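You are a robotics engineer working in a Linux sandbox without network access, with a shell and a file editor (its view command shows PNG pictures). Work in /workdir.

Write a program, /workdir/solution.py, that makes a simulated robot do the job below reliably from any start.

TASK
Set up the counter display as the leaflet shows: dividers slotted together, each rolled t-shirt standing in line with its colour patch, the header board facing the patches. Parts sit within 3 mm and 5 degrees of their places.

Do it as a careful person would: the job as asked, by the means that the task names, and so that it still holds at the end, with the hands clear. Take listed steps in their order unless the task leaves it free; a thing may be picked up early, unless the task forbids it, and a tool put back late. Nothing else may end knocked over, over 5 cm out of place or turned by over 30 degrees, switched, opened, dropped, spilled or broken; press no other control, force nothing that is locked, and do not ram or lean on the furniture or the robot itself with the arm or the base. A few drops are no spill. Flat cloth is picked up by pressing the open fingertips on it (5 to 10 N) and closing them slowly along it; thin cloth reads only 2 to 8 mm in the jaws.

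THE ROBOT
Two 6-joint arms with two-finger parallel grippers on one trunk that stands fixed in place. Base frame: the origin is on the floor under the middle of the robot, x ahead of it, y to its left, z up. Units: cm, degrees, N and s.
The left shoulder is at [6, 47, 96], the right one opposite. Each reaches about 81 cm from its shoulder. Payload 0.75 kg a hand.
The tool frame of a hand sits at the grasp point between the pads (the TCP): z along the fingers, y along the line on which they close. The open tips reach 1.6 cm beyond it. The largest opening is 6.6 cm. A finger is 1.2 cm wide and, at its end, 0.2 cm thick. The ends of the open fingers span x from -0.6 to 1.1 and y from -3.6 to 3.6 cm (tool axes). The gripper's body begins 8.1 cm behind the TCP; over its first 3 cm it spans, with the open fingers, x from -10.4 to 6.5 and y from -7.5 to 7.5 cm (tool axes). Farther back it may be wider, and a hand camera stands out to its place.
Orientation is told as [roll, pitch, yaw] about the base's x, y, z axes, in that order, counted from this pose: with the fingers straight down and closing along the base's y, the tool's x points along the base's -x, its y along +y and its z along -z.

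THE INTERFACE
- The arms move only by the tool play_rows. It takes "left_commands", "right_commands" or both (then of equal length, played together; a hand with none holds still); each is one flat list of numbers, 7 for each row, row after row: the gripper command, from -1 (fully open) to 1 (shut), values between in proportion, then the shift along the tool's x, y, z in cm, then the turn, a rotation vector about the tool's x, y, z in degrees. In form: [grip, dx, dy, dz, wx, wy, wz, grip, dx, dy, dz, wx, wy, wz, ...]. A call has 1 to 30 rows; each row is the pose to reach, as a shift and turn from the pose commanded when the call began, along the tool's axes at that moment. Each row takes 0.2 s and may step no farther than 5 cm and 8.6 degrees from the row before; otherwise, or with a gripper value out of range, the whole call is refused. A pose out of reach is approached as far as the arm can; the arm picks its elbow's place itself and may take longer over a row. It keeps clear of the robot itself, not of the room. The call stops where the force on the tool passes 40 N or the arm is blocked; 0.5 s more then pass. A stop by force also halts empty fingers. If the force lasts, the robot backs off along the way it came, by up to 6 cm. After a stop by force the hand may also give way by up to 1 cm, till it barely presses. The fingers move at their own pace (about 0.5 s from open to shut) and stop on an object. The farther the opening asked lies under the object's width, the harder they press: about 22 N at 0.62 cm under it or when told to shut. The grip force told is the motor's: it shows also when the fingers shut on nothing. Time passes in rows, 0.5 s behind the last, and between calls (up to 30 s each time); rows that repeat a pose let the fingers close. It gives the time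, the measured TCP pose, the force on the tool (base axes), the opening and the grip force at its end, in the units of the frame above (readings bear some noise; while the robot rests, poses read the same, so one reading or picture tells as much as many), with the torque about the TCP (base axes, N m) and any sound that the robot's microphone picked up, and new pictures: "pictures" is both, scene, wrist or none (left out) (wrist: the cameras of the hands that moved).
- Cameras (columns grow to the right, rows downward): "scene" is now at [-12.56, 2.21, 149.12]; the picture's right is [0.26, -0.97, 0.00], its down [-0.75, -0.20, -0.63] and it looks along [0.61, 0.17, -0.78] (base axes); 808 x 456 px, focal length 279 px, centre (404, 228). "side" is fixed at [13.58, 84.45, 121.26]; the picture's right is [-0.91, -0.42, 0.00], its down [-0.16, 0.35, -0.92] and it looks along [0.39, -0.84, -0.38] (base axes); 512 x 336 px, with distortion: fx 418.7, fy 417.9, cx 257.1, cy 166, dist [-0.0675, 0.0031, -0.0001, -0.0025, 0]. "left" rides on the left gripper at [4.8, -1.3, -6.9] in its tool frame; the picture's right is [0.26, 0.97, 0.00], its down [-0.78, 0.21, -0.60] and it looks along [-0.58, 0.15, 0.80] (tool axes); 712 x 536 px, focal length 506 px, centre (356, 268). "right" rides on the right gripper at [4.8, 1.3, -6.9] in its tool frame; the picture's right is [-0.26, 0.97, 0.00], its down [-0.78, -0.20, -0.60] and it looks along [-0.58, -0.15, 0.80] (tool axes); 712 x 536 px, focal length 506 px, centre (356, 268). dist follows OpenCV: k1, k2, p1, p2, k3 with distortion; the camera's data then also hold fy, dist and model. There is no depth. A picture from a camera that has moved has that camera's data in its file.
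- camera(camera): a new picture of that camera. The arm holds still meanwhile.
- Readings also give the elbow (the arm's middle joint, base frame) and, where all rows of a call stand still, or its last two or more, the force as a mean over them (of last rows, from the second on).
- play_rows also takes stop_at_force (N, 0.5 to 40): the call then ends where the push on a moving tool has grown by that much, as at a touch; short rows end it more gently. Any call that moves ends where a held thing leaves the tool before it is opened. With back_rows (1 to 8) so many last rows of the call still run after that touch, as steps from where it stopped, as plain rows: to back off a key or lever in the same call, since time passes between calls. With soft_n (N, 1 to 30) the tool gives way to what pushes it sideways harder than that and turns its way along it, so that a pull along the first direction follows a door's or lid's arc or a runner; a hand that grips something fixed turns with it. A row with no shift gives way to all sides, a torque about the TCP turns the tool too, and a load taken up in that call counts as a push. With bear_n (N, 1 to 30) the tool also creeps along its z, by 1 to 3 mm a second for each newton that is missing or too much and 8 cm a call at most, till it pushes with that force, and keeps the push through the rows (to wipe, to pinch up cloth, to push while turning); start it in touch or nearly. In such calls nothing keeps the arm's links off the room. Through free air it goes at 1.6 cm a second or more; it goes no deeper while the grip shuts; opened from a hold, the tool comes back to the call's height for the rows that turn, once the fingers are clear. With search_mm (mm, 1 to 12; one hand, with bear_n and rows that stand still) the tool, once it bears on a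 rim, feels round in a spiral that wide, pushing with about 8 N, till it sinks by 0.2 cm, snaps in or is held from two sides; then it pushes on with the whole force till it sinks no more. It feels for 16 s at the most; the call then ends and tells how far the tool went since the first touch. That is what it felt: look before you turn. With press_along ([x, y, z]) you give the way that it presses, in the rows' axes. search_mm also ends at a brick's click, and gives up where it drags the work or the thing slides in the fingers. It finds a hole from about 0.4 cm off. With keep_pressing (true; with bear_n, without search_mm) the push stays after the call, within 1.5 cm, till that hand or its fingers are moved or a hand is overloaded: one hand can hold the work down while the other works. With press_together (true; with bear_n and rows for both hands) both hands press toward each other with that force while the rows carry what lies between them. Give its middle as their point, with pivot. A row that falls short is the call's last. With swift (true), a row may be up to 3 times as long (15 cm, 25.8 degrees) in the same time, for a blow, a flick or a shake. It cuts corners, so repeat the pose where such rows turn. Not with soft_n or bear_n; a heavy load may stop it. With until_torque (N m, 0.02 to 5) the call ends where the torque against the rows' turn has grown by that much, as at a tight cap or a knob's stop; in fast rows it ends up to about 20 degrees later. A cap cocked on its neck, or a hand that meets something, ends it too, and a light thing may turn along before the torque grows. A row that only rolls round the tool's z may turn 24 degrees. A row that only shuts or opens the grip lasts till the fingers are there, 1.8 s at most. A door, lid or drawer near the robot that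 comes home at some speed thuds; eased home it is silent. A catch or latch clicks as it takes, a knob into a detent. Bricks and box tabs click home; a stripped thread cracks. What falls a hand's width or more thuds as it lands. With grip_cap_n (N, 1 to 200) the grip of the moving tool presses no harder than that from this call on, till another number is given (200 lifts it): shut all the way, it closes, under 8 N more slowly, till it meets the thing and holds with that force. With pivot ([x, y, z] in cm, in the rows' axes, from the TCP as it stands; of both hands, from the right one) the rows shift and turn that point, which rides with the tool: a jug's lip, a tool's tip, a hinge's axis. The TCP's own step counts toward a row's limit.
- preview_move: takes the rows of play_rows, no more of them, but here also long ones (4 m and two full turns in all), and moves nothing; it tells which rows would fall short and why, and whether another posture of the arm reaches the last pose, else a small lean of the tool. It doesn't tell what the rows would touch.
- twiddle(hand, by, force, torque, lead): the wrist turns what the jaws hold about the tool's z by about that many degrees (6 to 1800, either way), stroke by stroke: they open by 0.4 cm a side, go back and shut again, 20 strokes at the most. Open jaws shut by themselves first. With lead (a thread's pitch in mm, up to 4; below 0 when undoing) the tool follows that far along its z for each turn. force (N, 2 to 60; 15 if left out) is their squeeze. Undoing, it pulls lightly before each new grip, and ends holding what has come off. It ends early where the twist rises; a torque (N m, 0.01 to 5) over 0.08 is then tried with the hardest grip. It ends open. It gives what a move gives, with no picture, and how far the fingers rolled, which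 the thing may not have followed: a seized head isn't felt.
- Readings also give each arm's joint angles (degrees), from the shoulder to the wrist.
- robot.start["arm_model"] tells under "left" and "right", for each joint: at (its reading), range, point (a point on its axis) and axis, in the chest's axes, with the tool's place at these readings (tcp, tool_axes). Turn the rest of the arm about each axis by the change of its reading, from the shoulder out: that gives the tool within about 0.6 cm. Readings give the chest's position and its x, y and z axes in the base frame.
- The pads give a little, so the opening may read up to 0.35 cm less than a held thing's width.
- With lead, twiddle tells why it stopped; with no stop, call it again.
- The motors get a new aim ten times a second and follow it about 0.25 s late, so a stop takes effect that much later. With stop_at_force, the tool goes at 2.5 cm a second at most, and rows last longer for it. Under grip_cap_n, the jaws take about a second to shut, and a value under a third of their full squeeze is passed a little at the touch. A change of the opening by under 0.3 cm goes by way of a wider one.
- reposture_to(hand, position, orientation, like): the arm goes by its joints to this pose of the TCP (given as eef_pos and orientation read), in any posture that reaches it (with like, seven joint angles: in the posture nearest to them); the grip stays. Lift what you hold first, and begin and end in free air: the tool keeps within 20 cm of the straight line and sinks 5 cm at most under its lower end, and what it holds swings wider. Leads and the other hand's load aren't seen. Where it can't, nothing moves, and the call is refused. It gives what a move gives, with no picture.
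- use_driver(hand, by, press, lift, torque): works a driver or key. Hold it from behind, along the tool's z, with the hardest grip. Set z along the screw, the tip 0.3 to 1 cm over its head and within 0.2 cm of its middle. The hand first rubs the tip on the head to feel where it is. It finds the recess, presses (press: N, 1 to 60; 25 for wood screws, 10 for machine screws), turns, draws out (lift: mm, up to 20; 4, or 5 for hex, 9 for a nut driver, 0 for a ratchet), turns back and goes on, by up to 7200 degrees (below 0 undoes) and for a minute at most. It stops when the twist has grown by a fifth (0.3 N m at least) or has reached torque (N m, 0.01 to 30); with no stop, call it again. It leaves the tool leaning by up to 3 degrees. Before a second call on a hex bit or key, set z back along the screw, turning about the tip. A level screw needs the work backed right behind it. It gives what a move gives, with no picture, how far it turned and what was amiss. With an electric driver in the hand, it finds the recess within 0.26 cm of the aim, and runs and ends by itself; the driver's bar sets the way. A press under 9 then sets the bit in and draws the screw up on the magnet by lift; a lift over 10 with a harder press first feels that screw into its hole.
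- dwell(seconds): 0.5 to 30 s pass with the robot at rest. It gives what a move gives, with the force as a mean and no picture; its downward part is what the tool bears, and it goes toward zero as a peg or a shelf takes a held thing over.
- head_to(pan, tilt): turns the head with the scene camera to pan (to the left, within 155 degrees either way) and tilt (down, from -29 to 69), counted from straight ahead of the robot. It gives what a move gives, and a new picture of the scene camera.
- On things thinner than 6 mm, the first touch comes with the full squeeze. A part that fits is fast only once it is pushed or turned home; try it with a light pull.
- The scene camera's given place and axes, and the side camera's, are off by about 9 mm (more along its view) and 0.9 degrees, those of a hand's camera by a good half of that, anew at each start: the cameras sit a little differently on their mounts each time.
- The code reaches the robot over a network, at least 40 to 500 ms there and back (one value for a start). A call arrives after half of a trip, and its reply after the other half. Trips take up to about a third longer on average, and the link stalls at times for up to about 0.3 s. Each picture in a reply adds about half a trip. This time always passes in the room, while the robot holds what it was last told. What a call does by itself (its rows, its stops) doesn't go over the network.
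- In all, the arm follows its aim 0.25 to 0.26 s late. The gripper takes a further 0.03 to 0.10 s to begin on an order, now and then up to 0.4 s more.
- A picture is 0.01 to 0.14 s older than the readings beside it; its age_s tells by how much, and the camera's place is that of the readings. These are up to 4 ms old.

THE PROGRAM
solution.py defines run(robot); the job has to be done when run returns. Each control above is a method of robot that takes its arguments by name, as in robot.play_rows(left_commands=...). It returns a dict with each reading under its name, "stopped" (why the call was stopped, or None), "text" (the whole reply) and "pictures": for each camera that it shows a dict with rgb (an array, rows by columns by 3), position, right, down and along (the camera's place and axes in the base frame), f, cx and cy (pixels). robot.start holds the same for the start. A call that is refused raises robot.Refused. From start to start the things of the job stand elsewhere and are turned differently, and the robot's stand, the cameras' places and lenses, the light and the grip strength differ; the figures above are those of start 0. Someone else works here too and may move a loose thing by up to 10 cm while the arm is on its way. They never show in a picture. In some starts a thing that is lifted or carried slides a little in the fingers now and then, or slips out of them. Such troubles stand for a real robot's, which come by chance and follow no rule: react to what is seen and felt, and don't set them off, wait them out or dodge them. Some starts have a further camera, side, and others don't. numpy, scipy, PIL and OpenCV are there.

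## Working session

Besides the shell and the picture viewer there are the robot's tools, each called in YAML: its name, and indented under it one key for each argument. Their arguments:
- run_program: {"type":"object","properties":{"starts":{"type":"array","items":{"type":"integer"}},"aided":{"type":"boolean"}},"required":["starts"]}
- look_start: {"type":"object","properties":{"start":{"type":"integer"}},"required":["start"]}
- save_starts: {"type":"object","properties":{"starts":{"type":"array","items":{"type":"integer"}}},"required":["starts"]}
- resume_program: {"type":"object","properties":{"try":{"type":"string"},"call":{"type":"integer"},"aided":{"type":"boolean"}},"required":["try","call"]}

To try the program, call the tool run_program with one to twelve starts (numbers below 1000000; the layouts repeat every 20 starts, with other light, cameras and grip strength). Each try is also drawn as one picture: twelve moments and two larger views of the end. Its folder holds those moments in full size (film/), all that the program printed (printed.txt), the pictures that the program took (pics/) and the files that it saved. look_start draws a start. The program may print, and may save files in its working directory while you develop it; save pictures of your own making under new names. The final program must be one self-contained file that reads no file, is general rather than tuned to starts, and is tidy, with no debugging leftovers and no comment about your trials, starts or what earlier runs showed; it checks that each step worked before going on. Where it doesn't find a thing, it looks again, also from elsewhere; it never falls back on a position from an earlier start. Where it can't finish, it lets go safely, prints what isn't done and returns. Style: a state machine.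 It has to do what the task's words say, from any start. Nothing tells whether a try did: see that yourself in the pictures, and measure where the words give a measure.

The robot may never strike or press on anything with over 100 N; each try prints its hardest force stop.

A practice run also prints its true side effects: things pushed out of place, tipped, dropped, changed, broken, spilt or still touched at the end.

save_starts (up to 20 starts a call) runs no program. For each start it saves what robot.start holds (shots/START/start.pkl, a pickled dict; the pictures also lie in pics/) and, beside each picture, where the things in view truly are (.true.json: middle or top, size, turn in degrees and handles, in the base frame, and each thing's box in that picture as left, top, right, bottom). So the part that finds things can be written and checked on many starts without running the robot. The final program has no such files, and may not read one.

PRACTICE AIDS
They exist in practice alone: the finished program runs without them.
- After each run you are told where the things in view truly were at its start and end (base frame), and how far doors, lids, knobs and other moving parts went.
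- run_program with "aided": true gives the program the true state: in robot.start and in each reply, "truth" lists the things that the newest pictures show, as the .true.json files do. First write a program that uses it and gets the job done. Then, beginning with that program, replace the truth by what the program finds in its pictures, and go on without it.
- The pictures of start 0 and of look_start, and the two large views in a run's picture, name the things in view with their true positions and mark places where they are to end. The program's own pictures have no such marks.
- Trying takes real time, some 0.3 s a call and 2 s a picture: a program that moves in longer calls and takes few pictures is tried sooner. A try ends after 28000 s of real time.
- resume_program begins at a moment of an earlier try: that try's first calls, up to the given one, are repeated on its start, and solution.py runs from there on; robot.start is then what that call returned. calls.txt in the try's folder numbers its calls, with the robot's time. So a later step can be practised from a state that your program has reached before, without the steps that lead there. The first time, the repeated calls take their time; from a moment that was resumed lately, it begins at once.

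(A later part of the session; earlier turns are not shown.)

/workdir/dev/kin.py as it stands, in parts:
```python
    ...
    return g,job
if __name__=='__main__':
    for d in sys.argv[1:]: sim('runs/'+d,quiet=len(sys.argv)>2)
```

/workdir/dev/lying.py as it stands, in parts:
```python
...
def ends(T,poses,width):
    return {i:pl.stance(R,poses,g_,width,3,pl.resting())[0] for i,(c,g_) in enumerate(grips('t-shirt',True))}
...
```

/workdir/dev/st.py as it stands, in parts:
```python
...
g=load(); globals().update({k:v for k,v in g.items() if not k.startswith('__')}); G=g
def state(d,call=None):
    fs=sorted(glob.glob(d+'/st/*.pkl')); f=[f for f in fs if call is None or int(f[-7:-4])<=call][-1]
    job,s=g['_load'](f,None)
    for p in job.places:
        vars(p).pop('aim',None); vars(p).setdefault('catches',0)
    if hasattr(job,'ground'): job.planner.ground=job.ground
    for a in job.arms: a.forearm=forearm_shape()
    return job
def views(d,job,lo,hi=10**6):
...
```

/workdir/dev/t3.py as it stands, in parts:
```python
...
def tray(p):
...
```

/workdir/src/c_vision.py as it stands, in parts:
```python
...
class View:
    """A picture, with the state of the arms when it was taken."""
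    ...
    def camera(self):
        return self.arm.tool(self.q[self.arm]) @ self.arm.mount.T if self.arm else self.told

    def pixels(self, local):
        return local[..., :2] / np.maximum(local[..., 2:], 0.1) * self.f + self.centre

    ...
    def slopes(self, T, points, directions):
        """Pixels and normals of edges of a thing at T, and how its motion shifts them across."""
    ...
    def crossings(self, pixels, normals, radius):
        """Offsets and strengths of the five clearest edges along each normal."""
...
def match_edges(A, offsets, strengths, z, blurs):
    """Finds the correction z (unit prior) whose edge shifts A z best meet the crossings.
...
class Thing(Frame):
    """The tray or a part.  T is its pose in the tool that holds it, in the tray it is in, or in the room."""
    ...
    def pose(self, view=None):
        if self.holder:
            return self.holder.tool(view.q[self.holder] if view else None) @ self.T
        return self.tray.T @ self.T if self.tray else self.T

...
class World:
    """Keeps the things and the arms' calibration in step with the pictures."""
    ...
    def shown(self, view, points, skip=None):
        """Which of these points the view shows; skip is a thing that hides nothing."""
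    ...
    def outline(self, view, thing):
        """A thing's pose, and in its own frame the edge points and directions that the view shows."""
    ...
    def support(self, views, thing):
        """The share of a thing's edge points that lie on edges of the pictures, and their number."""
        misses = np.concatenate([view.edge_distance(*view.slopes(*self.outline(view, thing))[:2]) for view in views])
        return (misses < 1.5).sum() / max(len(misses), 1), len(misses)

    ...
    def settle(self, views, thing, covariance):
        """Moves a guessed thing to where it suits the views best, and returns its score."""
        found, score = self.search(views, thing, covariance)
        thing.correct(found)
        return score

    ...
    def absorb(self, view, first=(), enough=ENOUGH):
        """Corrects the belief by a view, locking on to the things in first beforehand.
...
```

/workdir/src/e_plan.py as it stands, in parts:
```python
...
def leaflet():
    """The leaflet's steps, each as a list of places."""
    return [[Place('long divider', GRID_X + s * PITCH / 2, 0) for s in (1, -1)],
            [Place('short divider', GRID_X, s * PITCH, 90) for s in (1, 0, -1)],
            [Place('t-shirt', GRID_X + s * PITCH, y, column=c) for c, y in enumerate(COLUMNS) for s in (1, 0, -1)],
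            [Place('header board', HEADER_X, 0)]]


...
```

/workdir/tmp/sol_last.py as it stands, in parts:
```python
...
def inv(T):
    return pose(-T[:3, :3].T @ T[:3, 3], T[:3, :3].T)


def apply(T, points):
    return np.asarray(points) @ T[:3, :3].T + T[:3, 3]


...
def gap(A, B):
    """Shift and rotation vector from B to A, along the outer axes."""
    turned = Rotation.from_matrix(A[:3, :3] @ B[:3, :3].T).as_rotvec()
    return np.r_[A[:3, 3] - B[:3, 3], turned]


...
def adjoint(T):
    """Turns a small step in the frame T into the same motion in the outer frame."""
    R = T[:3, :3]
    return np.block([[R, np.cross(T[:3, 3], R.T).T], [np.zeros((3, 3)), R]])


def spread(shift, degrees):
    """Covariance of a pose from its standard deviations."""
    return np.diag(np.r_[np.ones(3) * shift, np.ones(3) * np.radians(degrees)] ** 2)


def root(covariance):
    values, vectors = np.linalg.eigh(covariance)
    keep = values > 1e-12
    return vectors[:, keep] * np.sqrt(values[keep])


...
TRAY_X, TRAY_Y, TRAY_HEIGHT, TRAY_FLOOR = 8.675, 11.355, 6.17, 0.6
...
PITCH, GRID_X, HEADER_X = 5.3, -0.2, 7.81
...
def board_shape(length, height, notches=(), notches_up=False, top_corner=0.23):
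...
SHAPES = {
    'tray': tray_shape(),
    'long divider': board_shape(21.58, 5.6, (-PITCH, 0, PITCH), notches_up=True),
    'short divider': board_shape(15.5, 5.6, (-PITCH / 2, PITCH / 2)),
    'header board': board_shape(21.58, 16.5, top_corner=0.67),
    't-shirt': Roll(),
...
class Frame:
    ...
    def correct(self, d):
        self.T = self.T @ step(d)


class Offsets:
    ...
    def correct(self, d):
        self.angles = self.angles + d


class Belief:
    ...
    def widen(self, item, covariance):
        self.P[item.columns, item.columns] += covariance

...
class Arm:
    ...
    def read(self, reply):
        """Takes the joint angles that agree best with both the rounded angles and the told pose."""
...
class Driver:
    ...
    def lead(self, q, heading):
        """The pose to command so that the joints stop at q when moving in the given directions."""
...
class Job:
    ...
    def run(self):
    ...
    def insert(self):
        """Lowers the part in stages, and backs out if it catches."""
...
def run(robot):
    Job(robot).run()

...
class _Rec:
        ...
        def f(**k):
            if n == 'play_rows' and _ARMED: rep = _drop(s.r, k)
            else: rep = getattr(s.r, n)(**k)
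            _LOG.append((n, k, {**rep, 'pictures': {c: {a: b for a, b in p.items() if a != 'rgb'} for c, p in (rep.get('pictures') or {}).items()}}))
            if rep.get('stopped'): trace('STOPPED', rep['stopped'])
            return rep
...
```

View /workdir/tmp/h2.png

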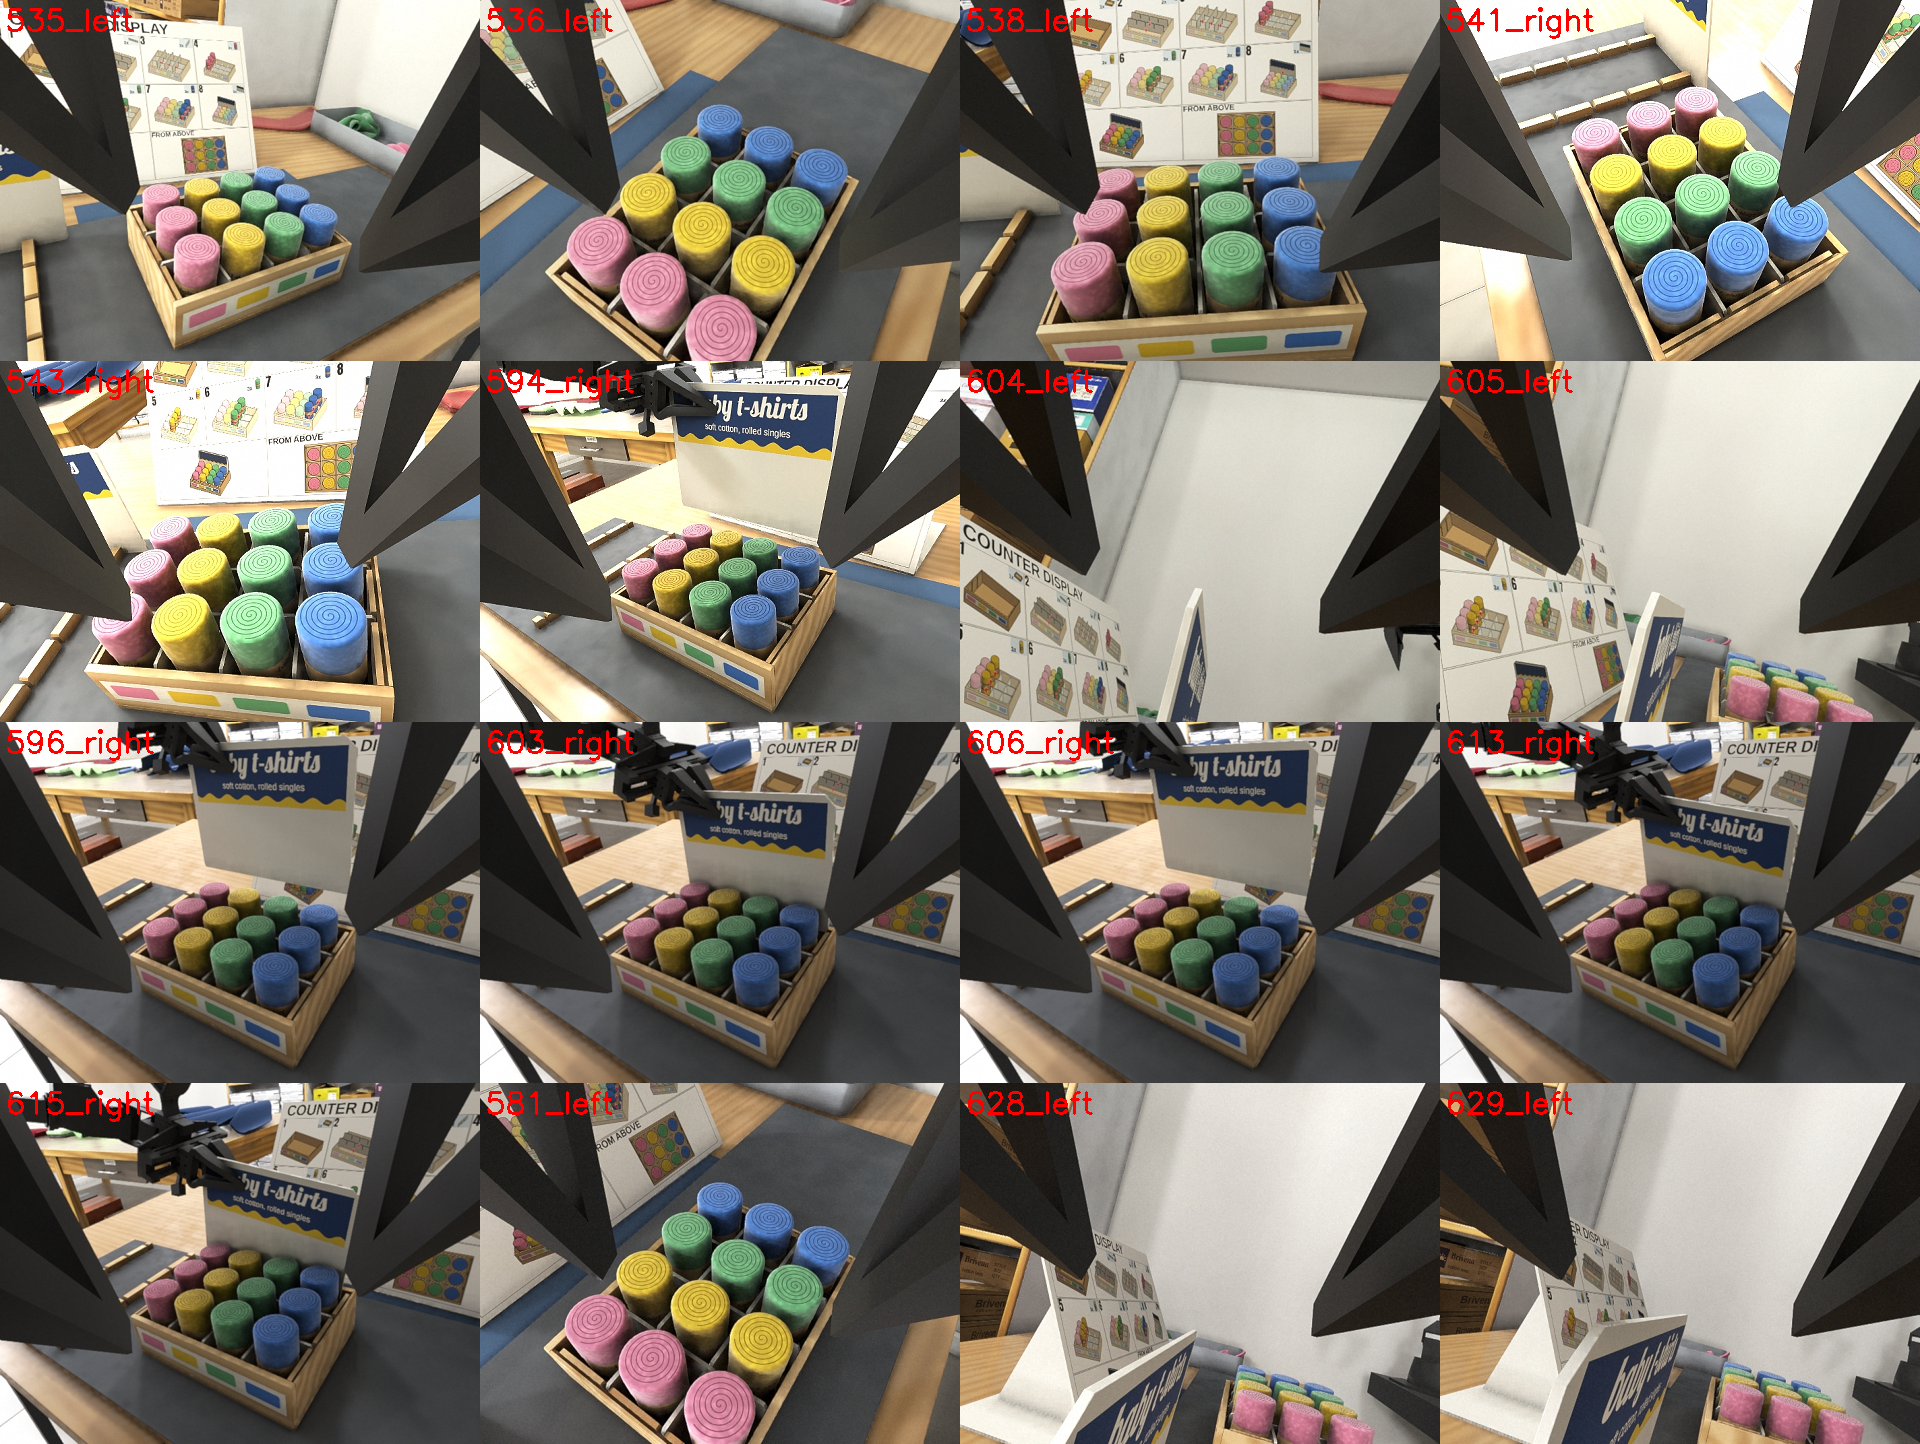

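```bash
cd /workdir && cat runs/026_start101/pics/556_right.json | head -c 600; echo; cat > tmp/hfit.py <<'EOF'
import sys, json, numpy as np, cv2
sys.path.insert(0,'/workdir/bak'); from final_v10 import *
np.set_printoptions(precision=2, suppress=True, linewidth=150)
def load(run,n):
    j=json.load(open(f'/workdir/runs/{run}/pics/{n}.json')); j=j.get('camera',j) if isinstance(j.get('camera'),dict) else j
    j['rgb']=cv2.imread(f'/workdir/runs/{run}/pics/{n}.png')[:,:,::-1]
    return View(j,None,[])
def polish(w,v,things,lead,cov):
    L=root(cov); z=np.zeros(L.shape[1])
    for radius,blurs in ((6,(2,1.5,1.2,1)),(3,(1,.7,.7)),(3,(.7,.7))):
        rows=[v.slopes(*w.outline(v,t)) for t in things]; px,nm,sl=[np.concatenate(a) for a in zip(*rows)]
        b,info=match_edges(sl@adjoint(lead.T)@L,*v.crossings(px,nm,radius),z,blurs); lead.correct(L@(b-z)); z=b
    return np.sqrt(np.diag(L@np.linalg.inv(info)@L.T))
def go(run,items):
    w=World([]); tray=Thing('tray',pose([51.5,4,75.2])); w.things=[tray]
    for p in sum(leaflet()[:3],[]):
        t=Thing(p.kind,p.T); t.tray=tray; w.things.append(t)
    base=list(w.things); first=True
    for n,h in items:
        v=load(run,n); w.things=list(base)
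        if first: w.settle([v],tray,spread(2,2.5)); w.settle([v],tray,spread(.5,1)); first=False
        polish(w,v,[tray],tray,spread(.5,1))
        he=Thing('header board',tray.T@pose([HEADER_X-.14,0,TRAY_FLOOR+h])); w.things.append(he)
        w.settle([v],he,spread([.2,.4,.7],[3,.5,.5])); sd=polish(w,v,[he],he,spread([.4,.5,1],[3,1,1]))
        T=inv(tray.T)@he.T; ends=apply(T,[(0,10.79,0),(0,-10.79,0)])-[HEADER_X,0,TRAY_HEIGHT]-[[0,10.79,0],[0,-10.79,0]]
        print(run,n,'sup %.2f %.2f'%(w.support([v],tray)[0],w.support([v],he)[0]),'left',ends[0],'right',ends[1],'rot',np.degrees(gap(T,np.eye(4))[3:]),'sd',np.r_[sd[:3],np.degrees(sd[3:])])
go('026_start101',[('550_right',11.3),('556_right',5.5),('559_right',11.3),('566_right',5.5),('570_right',11.3),('577_right',5.5),('587_right',5),('590_right',4.5)])
go('026_start109',[('596_right',11.3),('603_right',5.5),('606_right',11.3),('613_right',5),('615_right',4.5)])
EOF
python tmp/hfit.py
```

```text
{"position": [24.77, -16.82, 106.65], "right": [-0.6065, 0.7901, 0.0888], "down": [0.3793, 0.1893, 0.9057], "along": [0.6987, 0.583, -0.4145], "f": 505.5, "cx": 356.0, "cy": 268.0, "age_s": 0.045}
026_start101 550_right sup 0.94 0.71 left [0.48 0.51 5.68] right [-0.44  0.54  6.09] rot [-1.05  1.06 -2.44] sd [0.05 0.05 0.01 0.1  0.33 0.18]
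026_start101 556_right sup 0.92 0.33 left [-0.16  1.38  0.2 ] right [-0.4   1.41 -0.92] rot [ 2.97  1.36 -0.61] sd [0.21 0.11 0.06 0.18 0.48 0.53]
026_start101 559_right sup 0.94 0.66 left [-0.36  0.1   5.32] right [-0.54  0.1   5.62] rot [-0.79  1.04 -0.49] sd [0.05 0.05 0.02 0.1  0.34 0.19]
026_start101 566_right sup 0.92 0.56 left [ 0.19  0.25 -1.41] right [-0.59  0.27 -0.92] rot [-1.27  0.91 -2.08] sd [0.13 0.1  0.05 0.15 0.45 0.37]
026_start101 570_right sup 0.95 0.66 left [-0.1   0.24  5.05] right [-0.28  0.24  5.18] rot [-0.33  1.08 -0.49] sd [0.05 0.05 0.02 0.1  0.35 0.2 ]
026_start101 577_right sup 0.92 0.52 left [ 0.49  0.41 -1.29] right [ 0.04  0.41 -1.  ] rot [-0.76  1.   -1.2 ] sd [0.18 0.11 0.05 0.17 0.45 0.43]
026_start101 587_right sup 0.93 0.79 left [ 1.17  2.63 -0.54] right [ 0.58  2.79 -3.06] rot [ 6.7   0.3  -1.55] sd [0.26 0.15 0.09 0.24 0.53 0.57]
026_start101 590_right sup 0.94 0.33 left [ 0.59  1.6  -2.69] right [ 0.17  1.62 -3.33] rot [ 1.73  0.67 -1.11] sd [0.27 0.15 0.08 0.23 0.54 0.56]
026_start109 596_right sup 0.91 0.78 left [-0.48  0.1   5.46] right [-0.61  0.1   5.36] rot [ 0.26  0.26 -0.34] sd [0.04 0.04 0.02 0.09 0.29 0.19]
026_start109 603_right sup 0.90 0.67 left [-0.17  0.25  0.14] right [-0.25  0.25 -0.16] rot [ 0.8   0.53 -0.21] sd [0.1  0.06 0.04 0.13 0.4  0.3 ]
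026_start109 606_right sup 0.90 0.82 left [-0.41  0.26  5.22] right [-0.32  0.26  4.97] rot [0.66 0.39 0.23] sd [0.05 0.04 0.02 0.09 0.31 0.2 ]
026_start109 613_right sup 0.90 0.83 left [-0.22  1.27  0.22] right [-0.1   1.43 -2.44] rot [ 7.09 -0.68  0.26] sd [0.23 0.1  0.07 0.2  0.54 0.53]
026_start109 615_right sup 0.91 0.62 left [-0.25  0.98 -0.89] right [-0.2   1.   -1.83] rot [2.48 3.63 0.21] sd [0.2  0.09 0.05 0.16 0.5  0.48]
```

```bash
cd /workdir && cat dev/st.py | head -40; ls runs/018_start81/st | tail -4; ls runs/018_start81/pics | grep png | tail -9 | tr '\n' ' '; tail -42 runs/018_start81/trace.txt | head -24 | cut -c1-150
```

```text
"""Helpers: a saved state of a run with the current code, and the run's views."""
import sys,glob,time; sys.path.insert(0,'/workdir/dev')
from replay import *
g=load(); globals().update({k:v for k,v in g.items() if not k.startswith('__')}); G=g
def state(d,call=None):
    fs=sorted(glob.glob(d+'/st/*.pkl')); f=[f for f in fs if call is None or int(f[-7:-4])<=call][-1]
    job,s=g['_load'](f,None)
    for p in job.places:
        vars(p).pop('aim',None); vars(p).setdefault('catches',0)
    if hasattr(job,'ground'): job.planner.ground=job.ground
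    for a in job.arms: a.forearm=forearm_shape()
    return job
def views(d,job,lo,hi=10**6):
    fk=Fake(d); out=[]
    for (i,c) in sorted(fk.files):
        if lo<=i<=hi and c in('left','right'):
            r=fk.reply(i)
            for a in job.arms: a.read(r)
            v=View(r['pictures'][c],job.arms[c=='right'],job.arms); v.call=i; out.append(v)
    return out
417.pkl
427.pkl
434.pkl
449.pkl
499_right.png 502_left.png 503_right.png 505_left.png 506_left.png 508_left.png 511_right.png 512_right.png 513_right.png 443 down 1.50 lag 0.20 part [0.09 -0.01 0.10 -0.50 -0.16 -0.15] tray [51.04 3.72 74.85] -0.21 w 0.20
445  look 445 r cam 0.00 tr:0.92/591 sh:0.60/15 he*:0.97/87 t-0:0.58/31 [0.07 -0.05 -0.06 0.18 0.52 -0.10] 0.8s
445 down -0.05 lag 0.06 part [0.25 0.10 -0.04 0.49 -0.14 0.30] tray [51.04 3.72 74.85] -0.19 w 0.20
445 seat [0.25 0.10 -0.00] 0.01
445 seat [0.25 0.10 -0.00] 0.01
445 seat [0.25 0.10 -0.00] 0.01
445 seat [0.25 0.10 -0.00] 0.01
449  look 449 r cam 0.00 tr:0.91/591 sh:0.53/15 he:0.95/117 [-0.02 0.01 -0.13 -0.58 0.49 -0.11] 1.1s
449  look 448 l cam 0.02 he:0.93/131 [-0.09 -0.07 0.08 0.05 -0.13 -0.09] 0.3s
449 placed header board [True True] [0.18 0.25] [0.14 0.04 -0.14 -0.04 0.23 0.11]
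449 choose -> inspect t=1672 w 6.60
451  look 451 l cam 0.00 tr:0.90/607 [-0.01 -0.03 -0.08 0.18 0.28 0.30] 0.7s
452  look 452 l cam 0.01 tr:0.93/221 sh:0.53/15 1.1s
453 STAND BY right 58 moved
454  look 454 l cam 0.01 tr:0.95/379 lo:0.55/20 sh:0.58/38 [-0.05 0.03 0.02 0.04 0.10 0.18] 1.1s
456  look 456 r cam 0.00 tr:0.92/580 0.7s
457  look 457 r cam 0.02 tr:0.88/291 sh:0.56/16 sh:0.62/21 [-0.01 0.05 0.00 -0.00 0.00 0.03] 0.7s
458  look 458 r cam 0.00 tr:0.96/497 lo:0.43/14 lo:0.57/14 1.7s
459 check header board [58.71 3.73 75.26] 0.88 816
459 inspected [[0.03 1.06]]
459 inspect -> finish t=1726 w 6.60
459 finish -> report t=1726 w 6.60
459 report -> None t=1726 w 6.60
459 end tr [51.03 3.72 74.85] -0.18
```

```bash
cd /workdir && cat > tmp/band.py <<'EOF'
import sys; sys.path.insert(0,'/workdir/dev')
from st import *
np.set_printoptions(precision=2, suppress=True, linewidth=150)
ims=[]
for d in ('runs/018_start81','runs/018_start82','runs/018_start83','runs/018_start84'):
    job=state(d); w=job.world; he=[t for t in w.things if t.kind.startswith('header')][0]
    last=int(sorted(glob.glob(d+'/st/*.pkl'))[-1][-7:-4])
    vs=views(d,job,last+1)
    for v in vs: w.belief.widen(he,spread(.02,.1)); w.absorb(v,[job.tray,he])
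    for v in vs:
        ys,zs=np.meshgrid(np.arange(11.5,-11.5,-.025),np.arange(17.2,8,-.025))
        P=apply(he.pose(),np.c_[np.full(ys.size,-.15),ys.ravel(),zs.ravel()]); px=v.pixels(apply(inv(v.camera()),P)).reshape(*ys.shape,2).astype(np.float32)
        ok=w.shown(v,P[::97],he).mean()
        if ok<.85: continue
        im=cv2.remap(v.rgb,px,None,cv2.INTER_CUBIC); g=im.astype(float).sum(2)
        def edge(prof,coord,a,b,sign):
            dp=sign*np.gradient(cv2.GaussianBlur(prof[:,None],(0,0),2)[:,0]); m=(coord>a)&(coord<b); return coord[m][dp[m].argmax()]
        rows=(zs[:,0]>12.5)&(zs[:,0]<15.3); cols=np.abs(ys[0])<9
        pr=np.median(g[rows],0); pc=np.median(g[:,cols],1)
        print(d,v.call,'%.2f'%ok,'left %.2f right %.2f top %.2f'%(edge(pr,ys[0],9.3,10.7,-1),edge(pr,ys[0],-10.7,-9.3,1),edge(pc,zs[:,0],15.3,16.45,-1)))
        ims.append(im[:,:,::-1])
cv2.imwrite('tmp/band.png',np.vstack(ims[:3]))
EOF
python tmp/band.py
```

```text
runs/018_start81 451 0.96 left 9.92 right -10.10 top 15.68
runs/018_start81 454 0.94 left 9.97 right -10.05 top 15.70
runs/018_start82 512 0.93 left 10.05 right -9.98 top 15.68
runs/018_start82 514 0.94 left 10.02 right -10.00 top 15.70
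runs/018_start83 450 0.96 left 9.92 right -10.10 top 15.80
runs/018_start83 453 0.96 left 10.00 right -10.05 top 15.85
runs/018_start83 455 0.96 left 10.10 right -9.93 top 15.80
runs/018_start83 457 0.96 left 10.05 right -10.00 top 15.75
runs/018_start84 461 0.98 left 9.95 right -10.08 top 15.75
runs/018_start84 464 0.97 left 10.02 right -10.00 top 15.73
runs/018_start84 466 0.93 left 10.02 right -9.95 top 15.70
runs/018_start84 468 0.94 left 10.00 right -9.98 top 15.68
```

View /workdir/tmp/band.png

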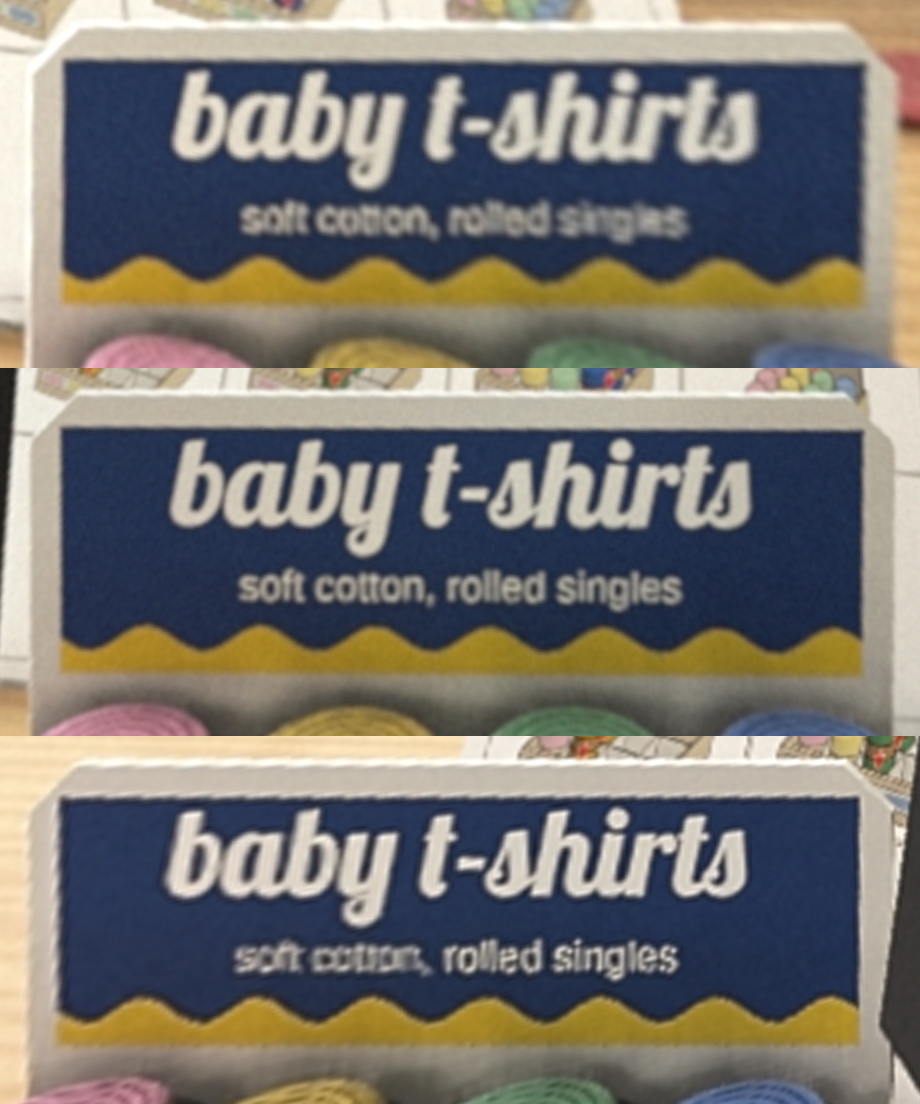

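```bash
cd /workdir && cat > tmp/band2.py <<'EOF'
import sys; sys.path.insert(0,'/workdir/dev')
from st import *
np.set_printoptions(precision=2, suppress=True, linewidth=150)
out=[]
for s in (78,79,81,82,83,84,85,86,87,88):
    d='runs/018_start%d'%s
    job=state(d); w=job.world; he=[t for t in w.things if t.kind.startswith('header')][0]
    last=int(sorted(glob.glob(d+'/st/*.pkl'))[-1][-7:-4]); est=he.T.copy()
    he.T=job.places[-1].T.copy(); w.things.remove(he)
    for v in views(d,job,last+1):
        w.absorb(v,[job.tray])
        ys,zs=np.meshgrid(np.arange(11.5,-11.5,-.025),np.arange(17.2,8,-.025))
        P=apply(he.pose(),np.c_[np.full(ys.size,-.15),ys.ravel(),zs.ravel()]); px=v.pixels(apply(inv(v.camera()),P)).reshape(*ys.shape,2).astype(np.float32)
        if w.shown(v,P[::97],he).mean()<.85: continue
        im=cv2.remap(v.rgb,px,None,cv2.INTER_CUBIC).astype(float); g=im.sum(2); b=im[...,2]
        def edge(prof,coord,a,b,sign):
            dp=sign*np.gradient(cv2.GaussianBlur(prof[:,None],(0,0),2)[:,0]); m=(coord>a)&(coord<b); return coord[m][dp[m].argmax()]
        rows=(zs[:,0]>12.5)&(zs[:,0]<15.3); cols=np.abs(ys[0])<9
        pr=np.median(g[rows],0); pc=np.median(g[:,cols],1); pb=np.median(b[:,cols],1)
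        r=[edge(pr,ys[0],9.3,10.7,-1),edge(pr,ys[0],-10.7,-9.3,1),edge(pc,zs[:,0],15.,16.2,-1),edge(pb,zs[:,0],8.8,10,1),edge(pc,zs[:,0],16.1,16.6,-1)]
        out.append(r); print(s,v.call,v.arm.name,np.array(r),'est',est[:3,3]-he.T[:3,3])
print(np.median(out,0),np.std(out,0))
EOF
python tmp/band2.py | tail -22
```

```text
81 451 left [10.02 -9.88 15.6   9.5  16.4 ] est [ 0.    0.04 -0.13]
81 454 left [10.02 -9.9  15.63  9.48 16.4 ] est [ 0.    0.04 -0.13]
81 456 right [  9.97 -10.08  15.63   9.53  16.45] est [ 0.    0.04 -0.13]
82 512 right [10.   -9.95 15.63  9.45 16.43] est [ 0.09  0.03 -0.06]
82 514 right [10.   -9.98 15.65  9.48 16.45] est [ 0.09  0.03 -0.06]
83 450 left [10.07 -9.85 15.65  9.5  16.45] est [-0.05  0.05 -0.23]
83 453 left [10.05 -9.88 15.68  9.53 16.48] est [-0.05  0.05 -0.23]
83 455 right [10.02 -9.85 15.65  9.53 16.43] est [-0.05  0.05 -0.23]
83 457 right [10.05 -9.88 15.6   9.45 16.35] est [-0.05  0.05 -0.23]
84 461 left [10.   -9.98 15.7   9.53 16.48] est [ 0.02  0.01 -0.06]
84 464 left [10.02 -9.95 15.7   9.5  16.48] est [ 0.01 -0.   -0.06]
84 466 right [ 9.97 -9.95 15.65  9.5  16.45] est [ 0.01 -0.   -0.06]
84 468 right [ 9.97 -9.95 15.63  9.48 16.43] est [ 0.01  0.   -0.06]
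86 479 right [10.05 -9.98 15.7   9.5  16.5 ] est [-0.02 -0.02 -0.09]
86 481 right [10.05 -9.98 15.65  9.48 16.45] est [-0.02 -0.02 -0.09]
87 518 left [10.   -9.9  15.55  9.45 16.35] est [-0.03  0.03 -0.15]
87 521 left [10.22 -9.9  15.7   9.58 16.48] est [-0.03  0.04 -0.15]
87 523 right [ 9.95 -9.9  15.68  9.58 16.48] est [-0.03  0.03 -0.15]
87 525 right [ 9.95 -9.95 15.6   9.48 16.4 ] est [-0.02  0.04 -0.15]
88 465 right [10.02 -9.93 15.68  9.5  16.48] est [-0.01  0.01 -0.01]
88 467 right [10.07 -9.9  15.63  9.45 16.43] est [-0.01  0.01 -0.01]
[10.02 -9.9  15.65  9.5  16.45] [0.13 0.05 0.04 0.04 0.04]
```

```bash
cd /workdir && cat > tmp/hfit2.py <<'EOF'
exec(open('/workdir/tmp/hfit.py').read().split("go('026")[0])
import glob
sh=board_shape(21.58,16.45,top_corner=0.67)
fr=[(-.16,y,z) for y,z in ((-9.97,9.5),(9.97,9.5),(9.97,15.65),(-9.97,15.65),(-9.97,9.5))]
for a,b in zip(fr,fr[1:]): sh.edge(a,b,-X)
SHAPES['header board']=sh
def go(run,items):
    w=World([]); tray=Thing('tray',pose([51.5,4,75.2])); w.things=[tray]
    for p in sum(leaflet()[:3],[]):
        t=Thing(p.kind,p.T); t.tray=tray; w.things.append(t)
    base=list(w.things); first=True
    for n,h in items:
        v=load(run,n); w.things=list(base)
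        if first:
            best=[]
            for k in range(3):
                tray.T=pose([51.5,4,75.2]); w.settle([v],tray,spread(2,2.5)); best.append((w.settle([v],tray,spread(.5,1)),tray.T))
            tray.T=max(best,key=lambda e:e[0])[1]; first=False
        polish(w,v,[tray],tray,spread(.5,1))
        he=Thing('header board',tray.T@pose([HEADER_X-.14,0,TRAY_FLOOR+h])); w.things.append(he)
        c=adjoint(pose([0,4,14])); cov=c@spread([.15,.4,.7],[4,.3,.3])@c.T
        w.settle([v],he,cov); sd=polish(w,v,[he],he,c@spread([.15,.5,1],[3,.3,.3])@c.T)
        T=inv(tray.T)@he.T; ends=apply(T,[(0,10.79,0),(0,-10.79,0)])-[HEADER_X,0,TRAY_HEIGHT]-[[0,10.79,0],[0,-10.79,0]]
        print(run[-8:],n,'sup %.2f %.2f'%(w.support([v],tray)[0],w.support([v],he)[0]),'left',ends[0],'right',ends[1],'rot',np.degrees(gap(T,np.eye(4))[3:]),'pads',apply(T,[0,4,14])-[HEADER_X,4,14+TRAY_HEIGHT])
if __name__=='__main__':
  go('026_start101',[('550_right',11.3),('556_right',5.5),('559_right',11.3),('566_right',5.5),('570_right',11.3),('577_right',5.5),('580_right',11.3),('587_right',5),('590_right',4.5)])
  go('026_start109',[('596_right',11.3),('603_right',5.5),('606_right',11.3),('613_right',5),('615_right',4.5)])
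  for s in (107,102,103,104,105,106):
    fs=[f.split('/')[-1][:-4] for f in sorted(glob.glob(f'/workdir/runs/026_start{s}/pics/*.png'))]
    fs=fs[:-8]; k=max(i for i in range(len(fs)-2) if fs[i].endswith('left') and fs[i+1].endswith('right') and fs[i+2].endswith('left'))
    if s==107: k=max(i for i in range(len(fs)-2) if fs[i].endswith('left') and fs[i+1].endswith('right') and fs[i+2].endswith('left') and fs[i-1].endswith('right') and fs[i-2].endswith('right') and fs[i-3].endswith('right')and fs[i-4].endswith('left'))
    go(f'026_start{s}',[(fs[k+1],11.3),(fs[k+3],4.8)])
EOF
python tmp/hfit2.py
```

```text
start101 550_right sup 0.94 0.75 left [-0.2  -0.14  6.01] right [-0.31 -0.14  6.06] rot [-0.15  0.1  -0.28] pads [-0.21 -0.1   6.02]
start101 556_right sup 0.93 0.62 left [ 0.16 -0.33 -0.5 ] right [ 0.09 -0.32  0.1 ] rot [-1.61 -0.18 -0.18] pads [ 0.1   0.07 -0.32]
start101 559_right sup 0.94 0.71 left [-0.37  0.12  5.43] right [-0.63  0.12  5.59] rot [-0.41  0.8  -0.7 ] pads [-0.26  0.22  5.48]
start101 566_right sup 0.92 0.61 left [-0.15 -0.14 -0.46] right [-0.22 -0.13 -0.06] rot [-1.07  0.18 -0.18] pads [-0.13  0.13 -0.34]
start101 570_right sup 0.95 0.66 left [-0.38 -0.06  5.22] right [-0.33 -0.06  5.17] rot [0.15 0.4  0.13] pads [-0.27 -0.09  5.21]
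start101 577_right sup 0.92 0.54 left [-0.11  0.64 -0.23] right [-0.22  0.64 -0.01] rot [-0.58  0.48 -0.3 ] pads [-0.03  0.78 -0.16]
start101 580_right sup 0.94 0.71 left [-0.26  0.15  5.3 ] right [-0.56  0.16  5.36] rot [-0.18  0.31 -0.78] pads [-0.28  0.2   5.32]
start101 587_right sup 0.93 0.69 left [ 0.02  2.51 -0.11] right [ 0.07  2.67 -2.77] rot [7.08 0.3  0.14] pads [ 0.11  0.84 -1.06]
start101 590_right sup 0.94 0.70 left [ 0.53  2.16 -0.51] right [ 0.24  2.46 -4.05] rot [ 9.43  0.08 -0.76] pads [ 0.44 -0.04 -1.82]
start109 596_right sup 0.91 0.83 left [-0.56  0.07  5.51] right [-0.74  0.07  5.43] rot [ 0.22  0.77 -0.46] pads [-0.43  0.02  5.48]
start109 603_right sup 0.90 0.76 left [-0.22  0.09 -0.04] right [-0.16  0.09 -0.07] rot [0.08 0.47 0.16] pads [-0.09  0.07 -0.05]
start109 606_right sup 0.90 0.85 left [-0.44  0.2   5.24] right [-0.42  0.2   5.05] rot [0.51 0.29 0.06] pads [-0.36  0.08  5.18]
start109 613_right sup 0.90 0.80 left [-0.11  1.31 -0.05] right [ 0.1   1.43 -2.35] rot [ 6.13 -0.47  0.54] pads [-0.15 -0.15 -0.86]
start109 615_right sup 0.91 0.81 left [ 0.18  1.6  -0.24] right [ 0.01  1.82 -3.34] rot [ 8.27 -0.22 -0.45] pads [ 0.06 -0.35 -1.36]
start107 504_right sup 0.88 0.70 left [-0.36  0.01  5.66] right [-0.43  0.01  5.75] rot [-0.23 -0.23 -0.19] pads [-0.44  0.07  5.69]
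start107 508_right sup 0.90 0.61 left [-0.13  0.07 -1.11] right [ 0.    0.07 -1.28] rot [0.45 0.21 0.35] pads [-0.04 -0.04 -1.16]
start102 530_right sup 0.94 0.85 left [-0.37  0.16  5.81] right [-0.46  0.16  5.9 ] rot [-0.23  0.22 -0.23] pads [-0.35  0.21  5.84]
start102 534_right sup 0.93 0.83 left [-0.11  0.04 -1.09] right [-0.09  0.04 -1.05] rot [-0.1   0.56  0.05] pads [ 0.04  0.06 -1.07]
start103 497_right sup 0.94 0.80 left [-0.15 -0.13  5.35] right [-0.02 -0.13  5.39] rot [-0.09  0.13  0.33] pads [-0.08 -0.11  5.36]
start103 504_right sup 0.93 0.77 left [ 0.03  0.14 -1.23] right [ 0.15  0.14 -1.29] rot [ 0.15 -0.42  0.3 ] pads [-0.03  0.11 -1.25]
start104 501_right sup 0.93 0.86 left [-0.32  0.08  5.49] right [-0.27  0.08  5.55] rot [-0.17  0.29  0.14] pads [-0.24  0.12  5.51]
start104 506_right sup 0.91 0.81 left [-0.    0.01 -0.84] right [-0.06  0.01 -0.84] rot [-0.01 -0.24 -0.15] pads [-0.08  0.02 -0.84]
start105 490_right sup 0.92 0.81 left [-0.4   0.04  5.44] right [-0.34  0.04  5.44] rot [-0.01  0.45  0.14] pads [-0.27  0.04  5.44]
start105 494_right sup 0.91 0.73 left [-0.03  0.11 -0.92] right [-0.07  0.11 -1.01] rot [ 0.25 -0.25 -0.1 ] pads [-0.1   0.05 -0.95]
start106 514_right sup 0.92 0.87 left [-0.28 -0.16  5.46] right [-0.26 -0.16  5.54] rot [-0.23 -0.02  0.06] pads [-0.28 -0.1   5.48]
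start106 521_right sup 0.92 0.75 left [-0.17  0.08 -1.15] right [-0.17  0.08 -1.3 ] rot [0.39 0.06 0.01] pads [-0.16 -0.01 -1.2 ]
```

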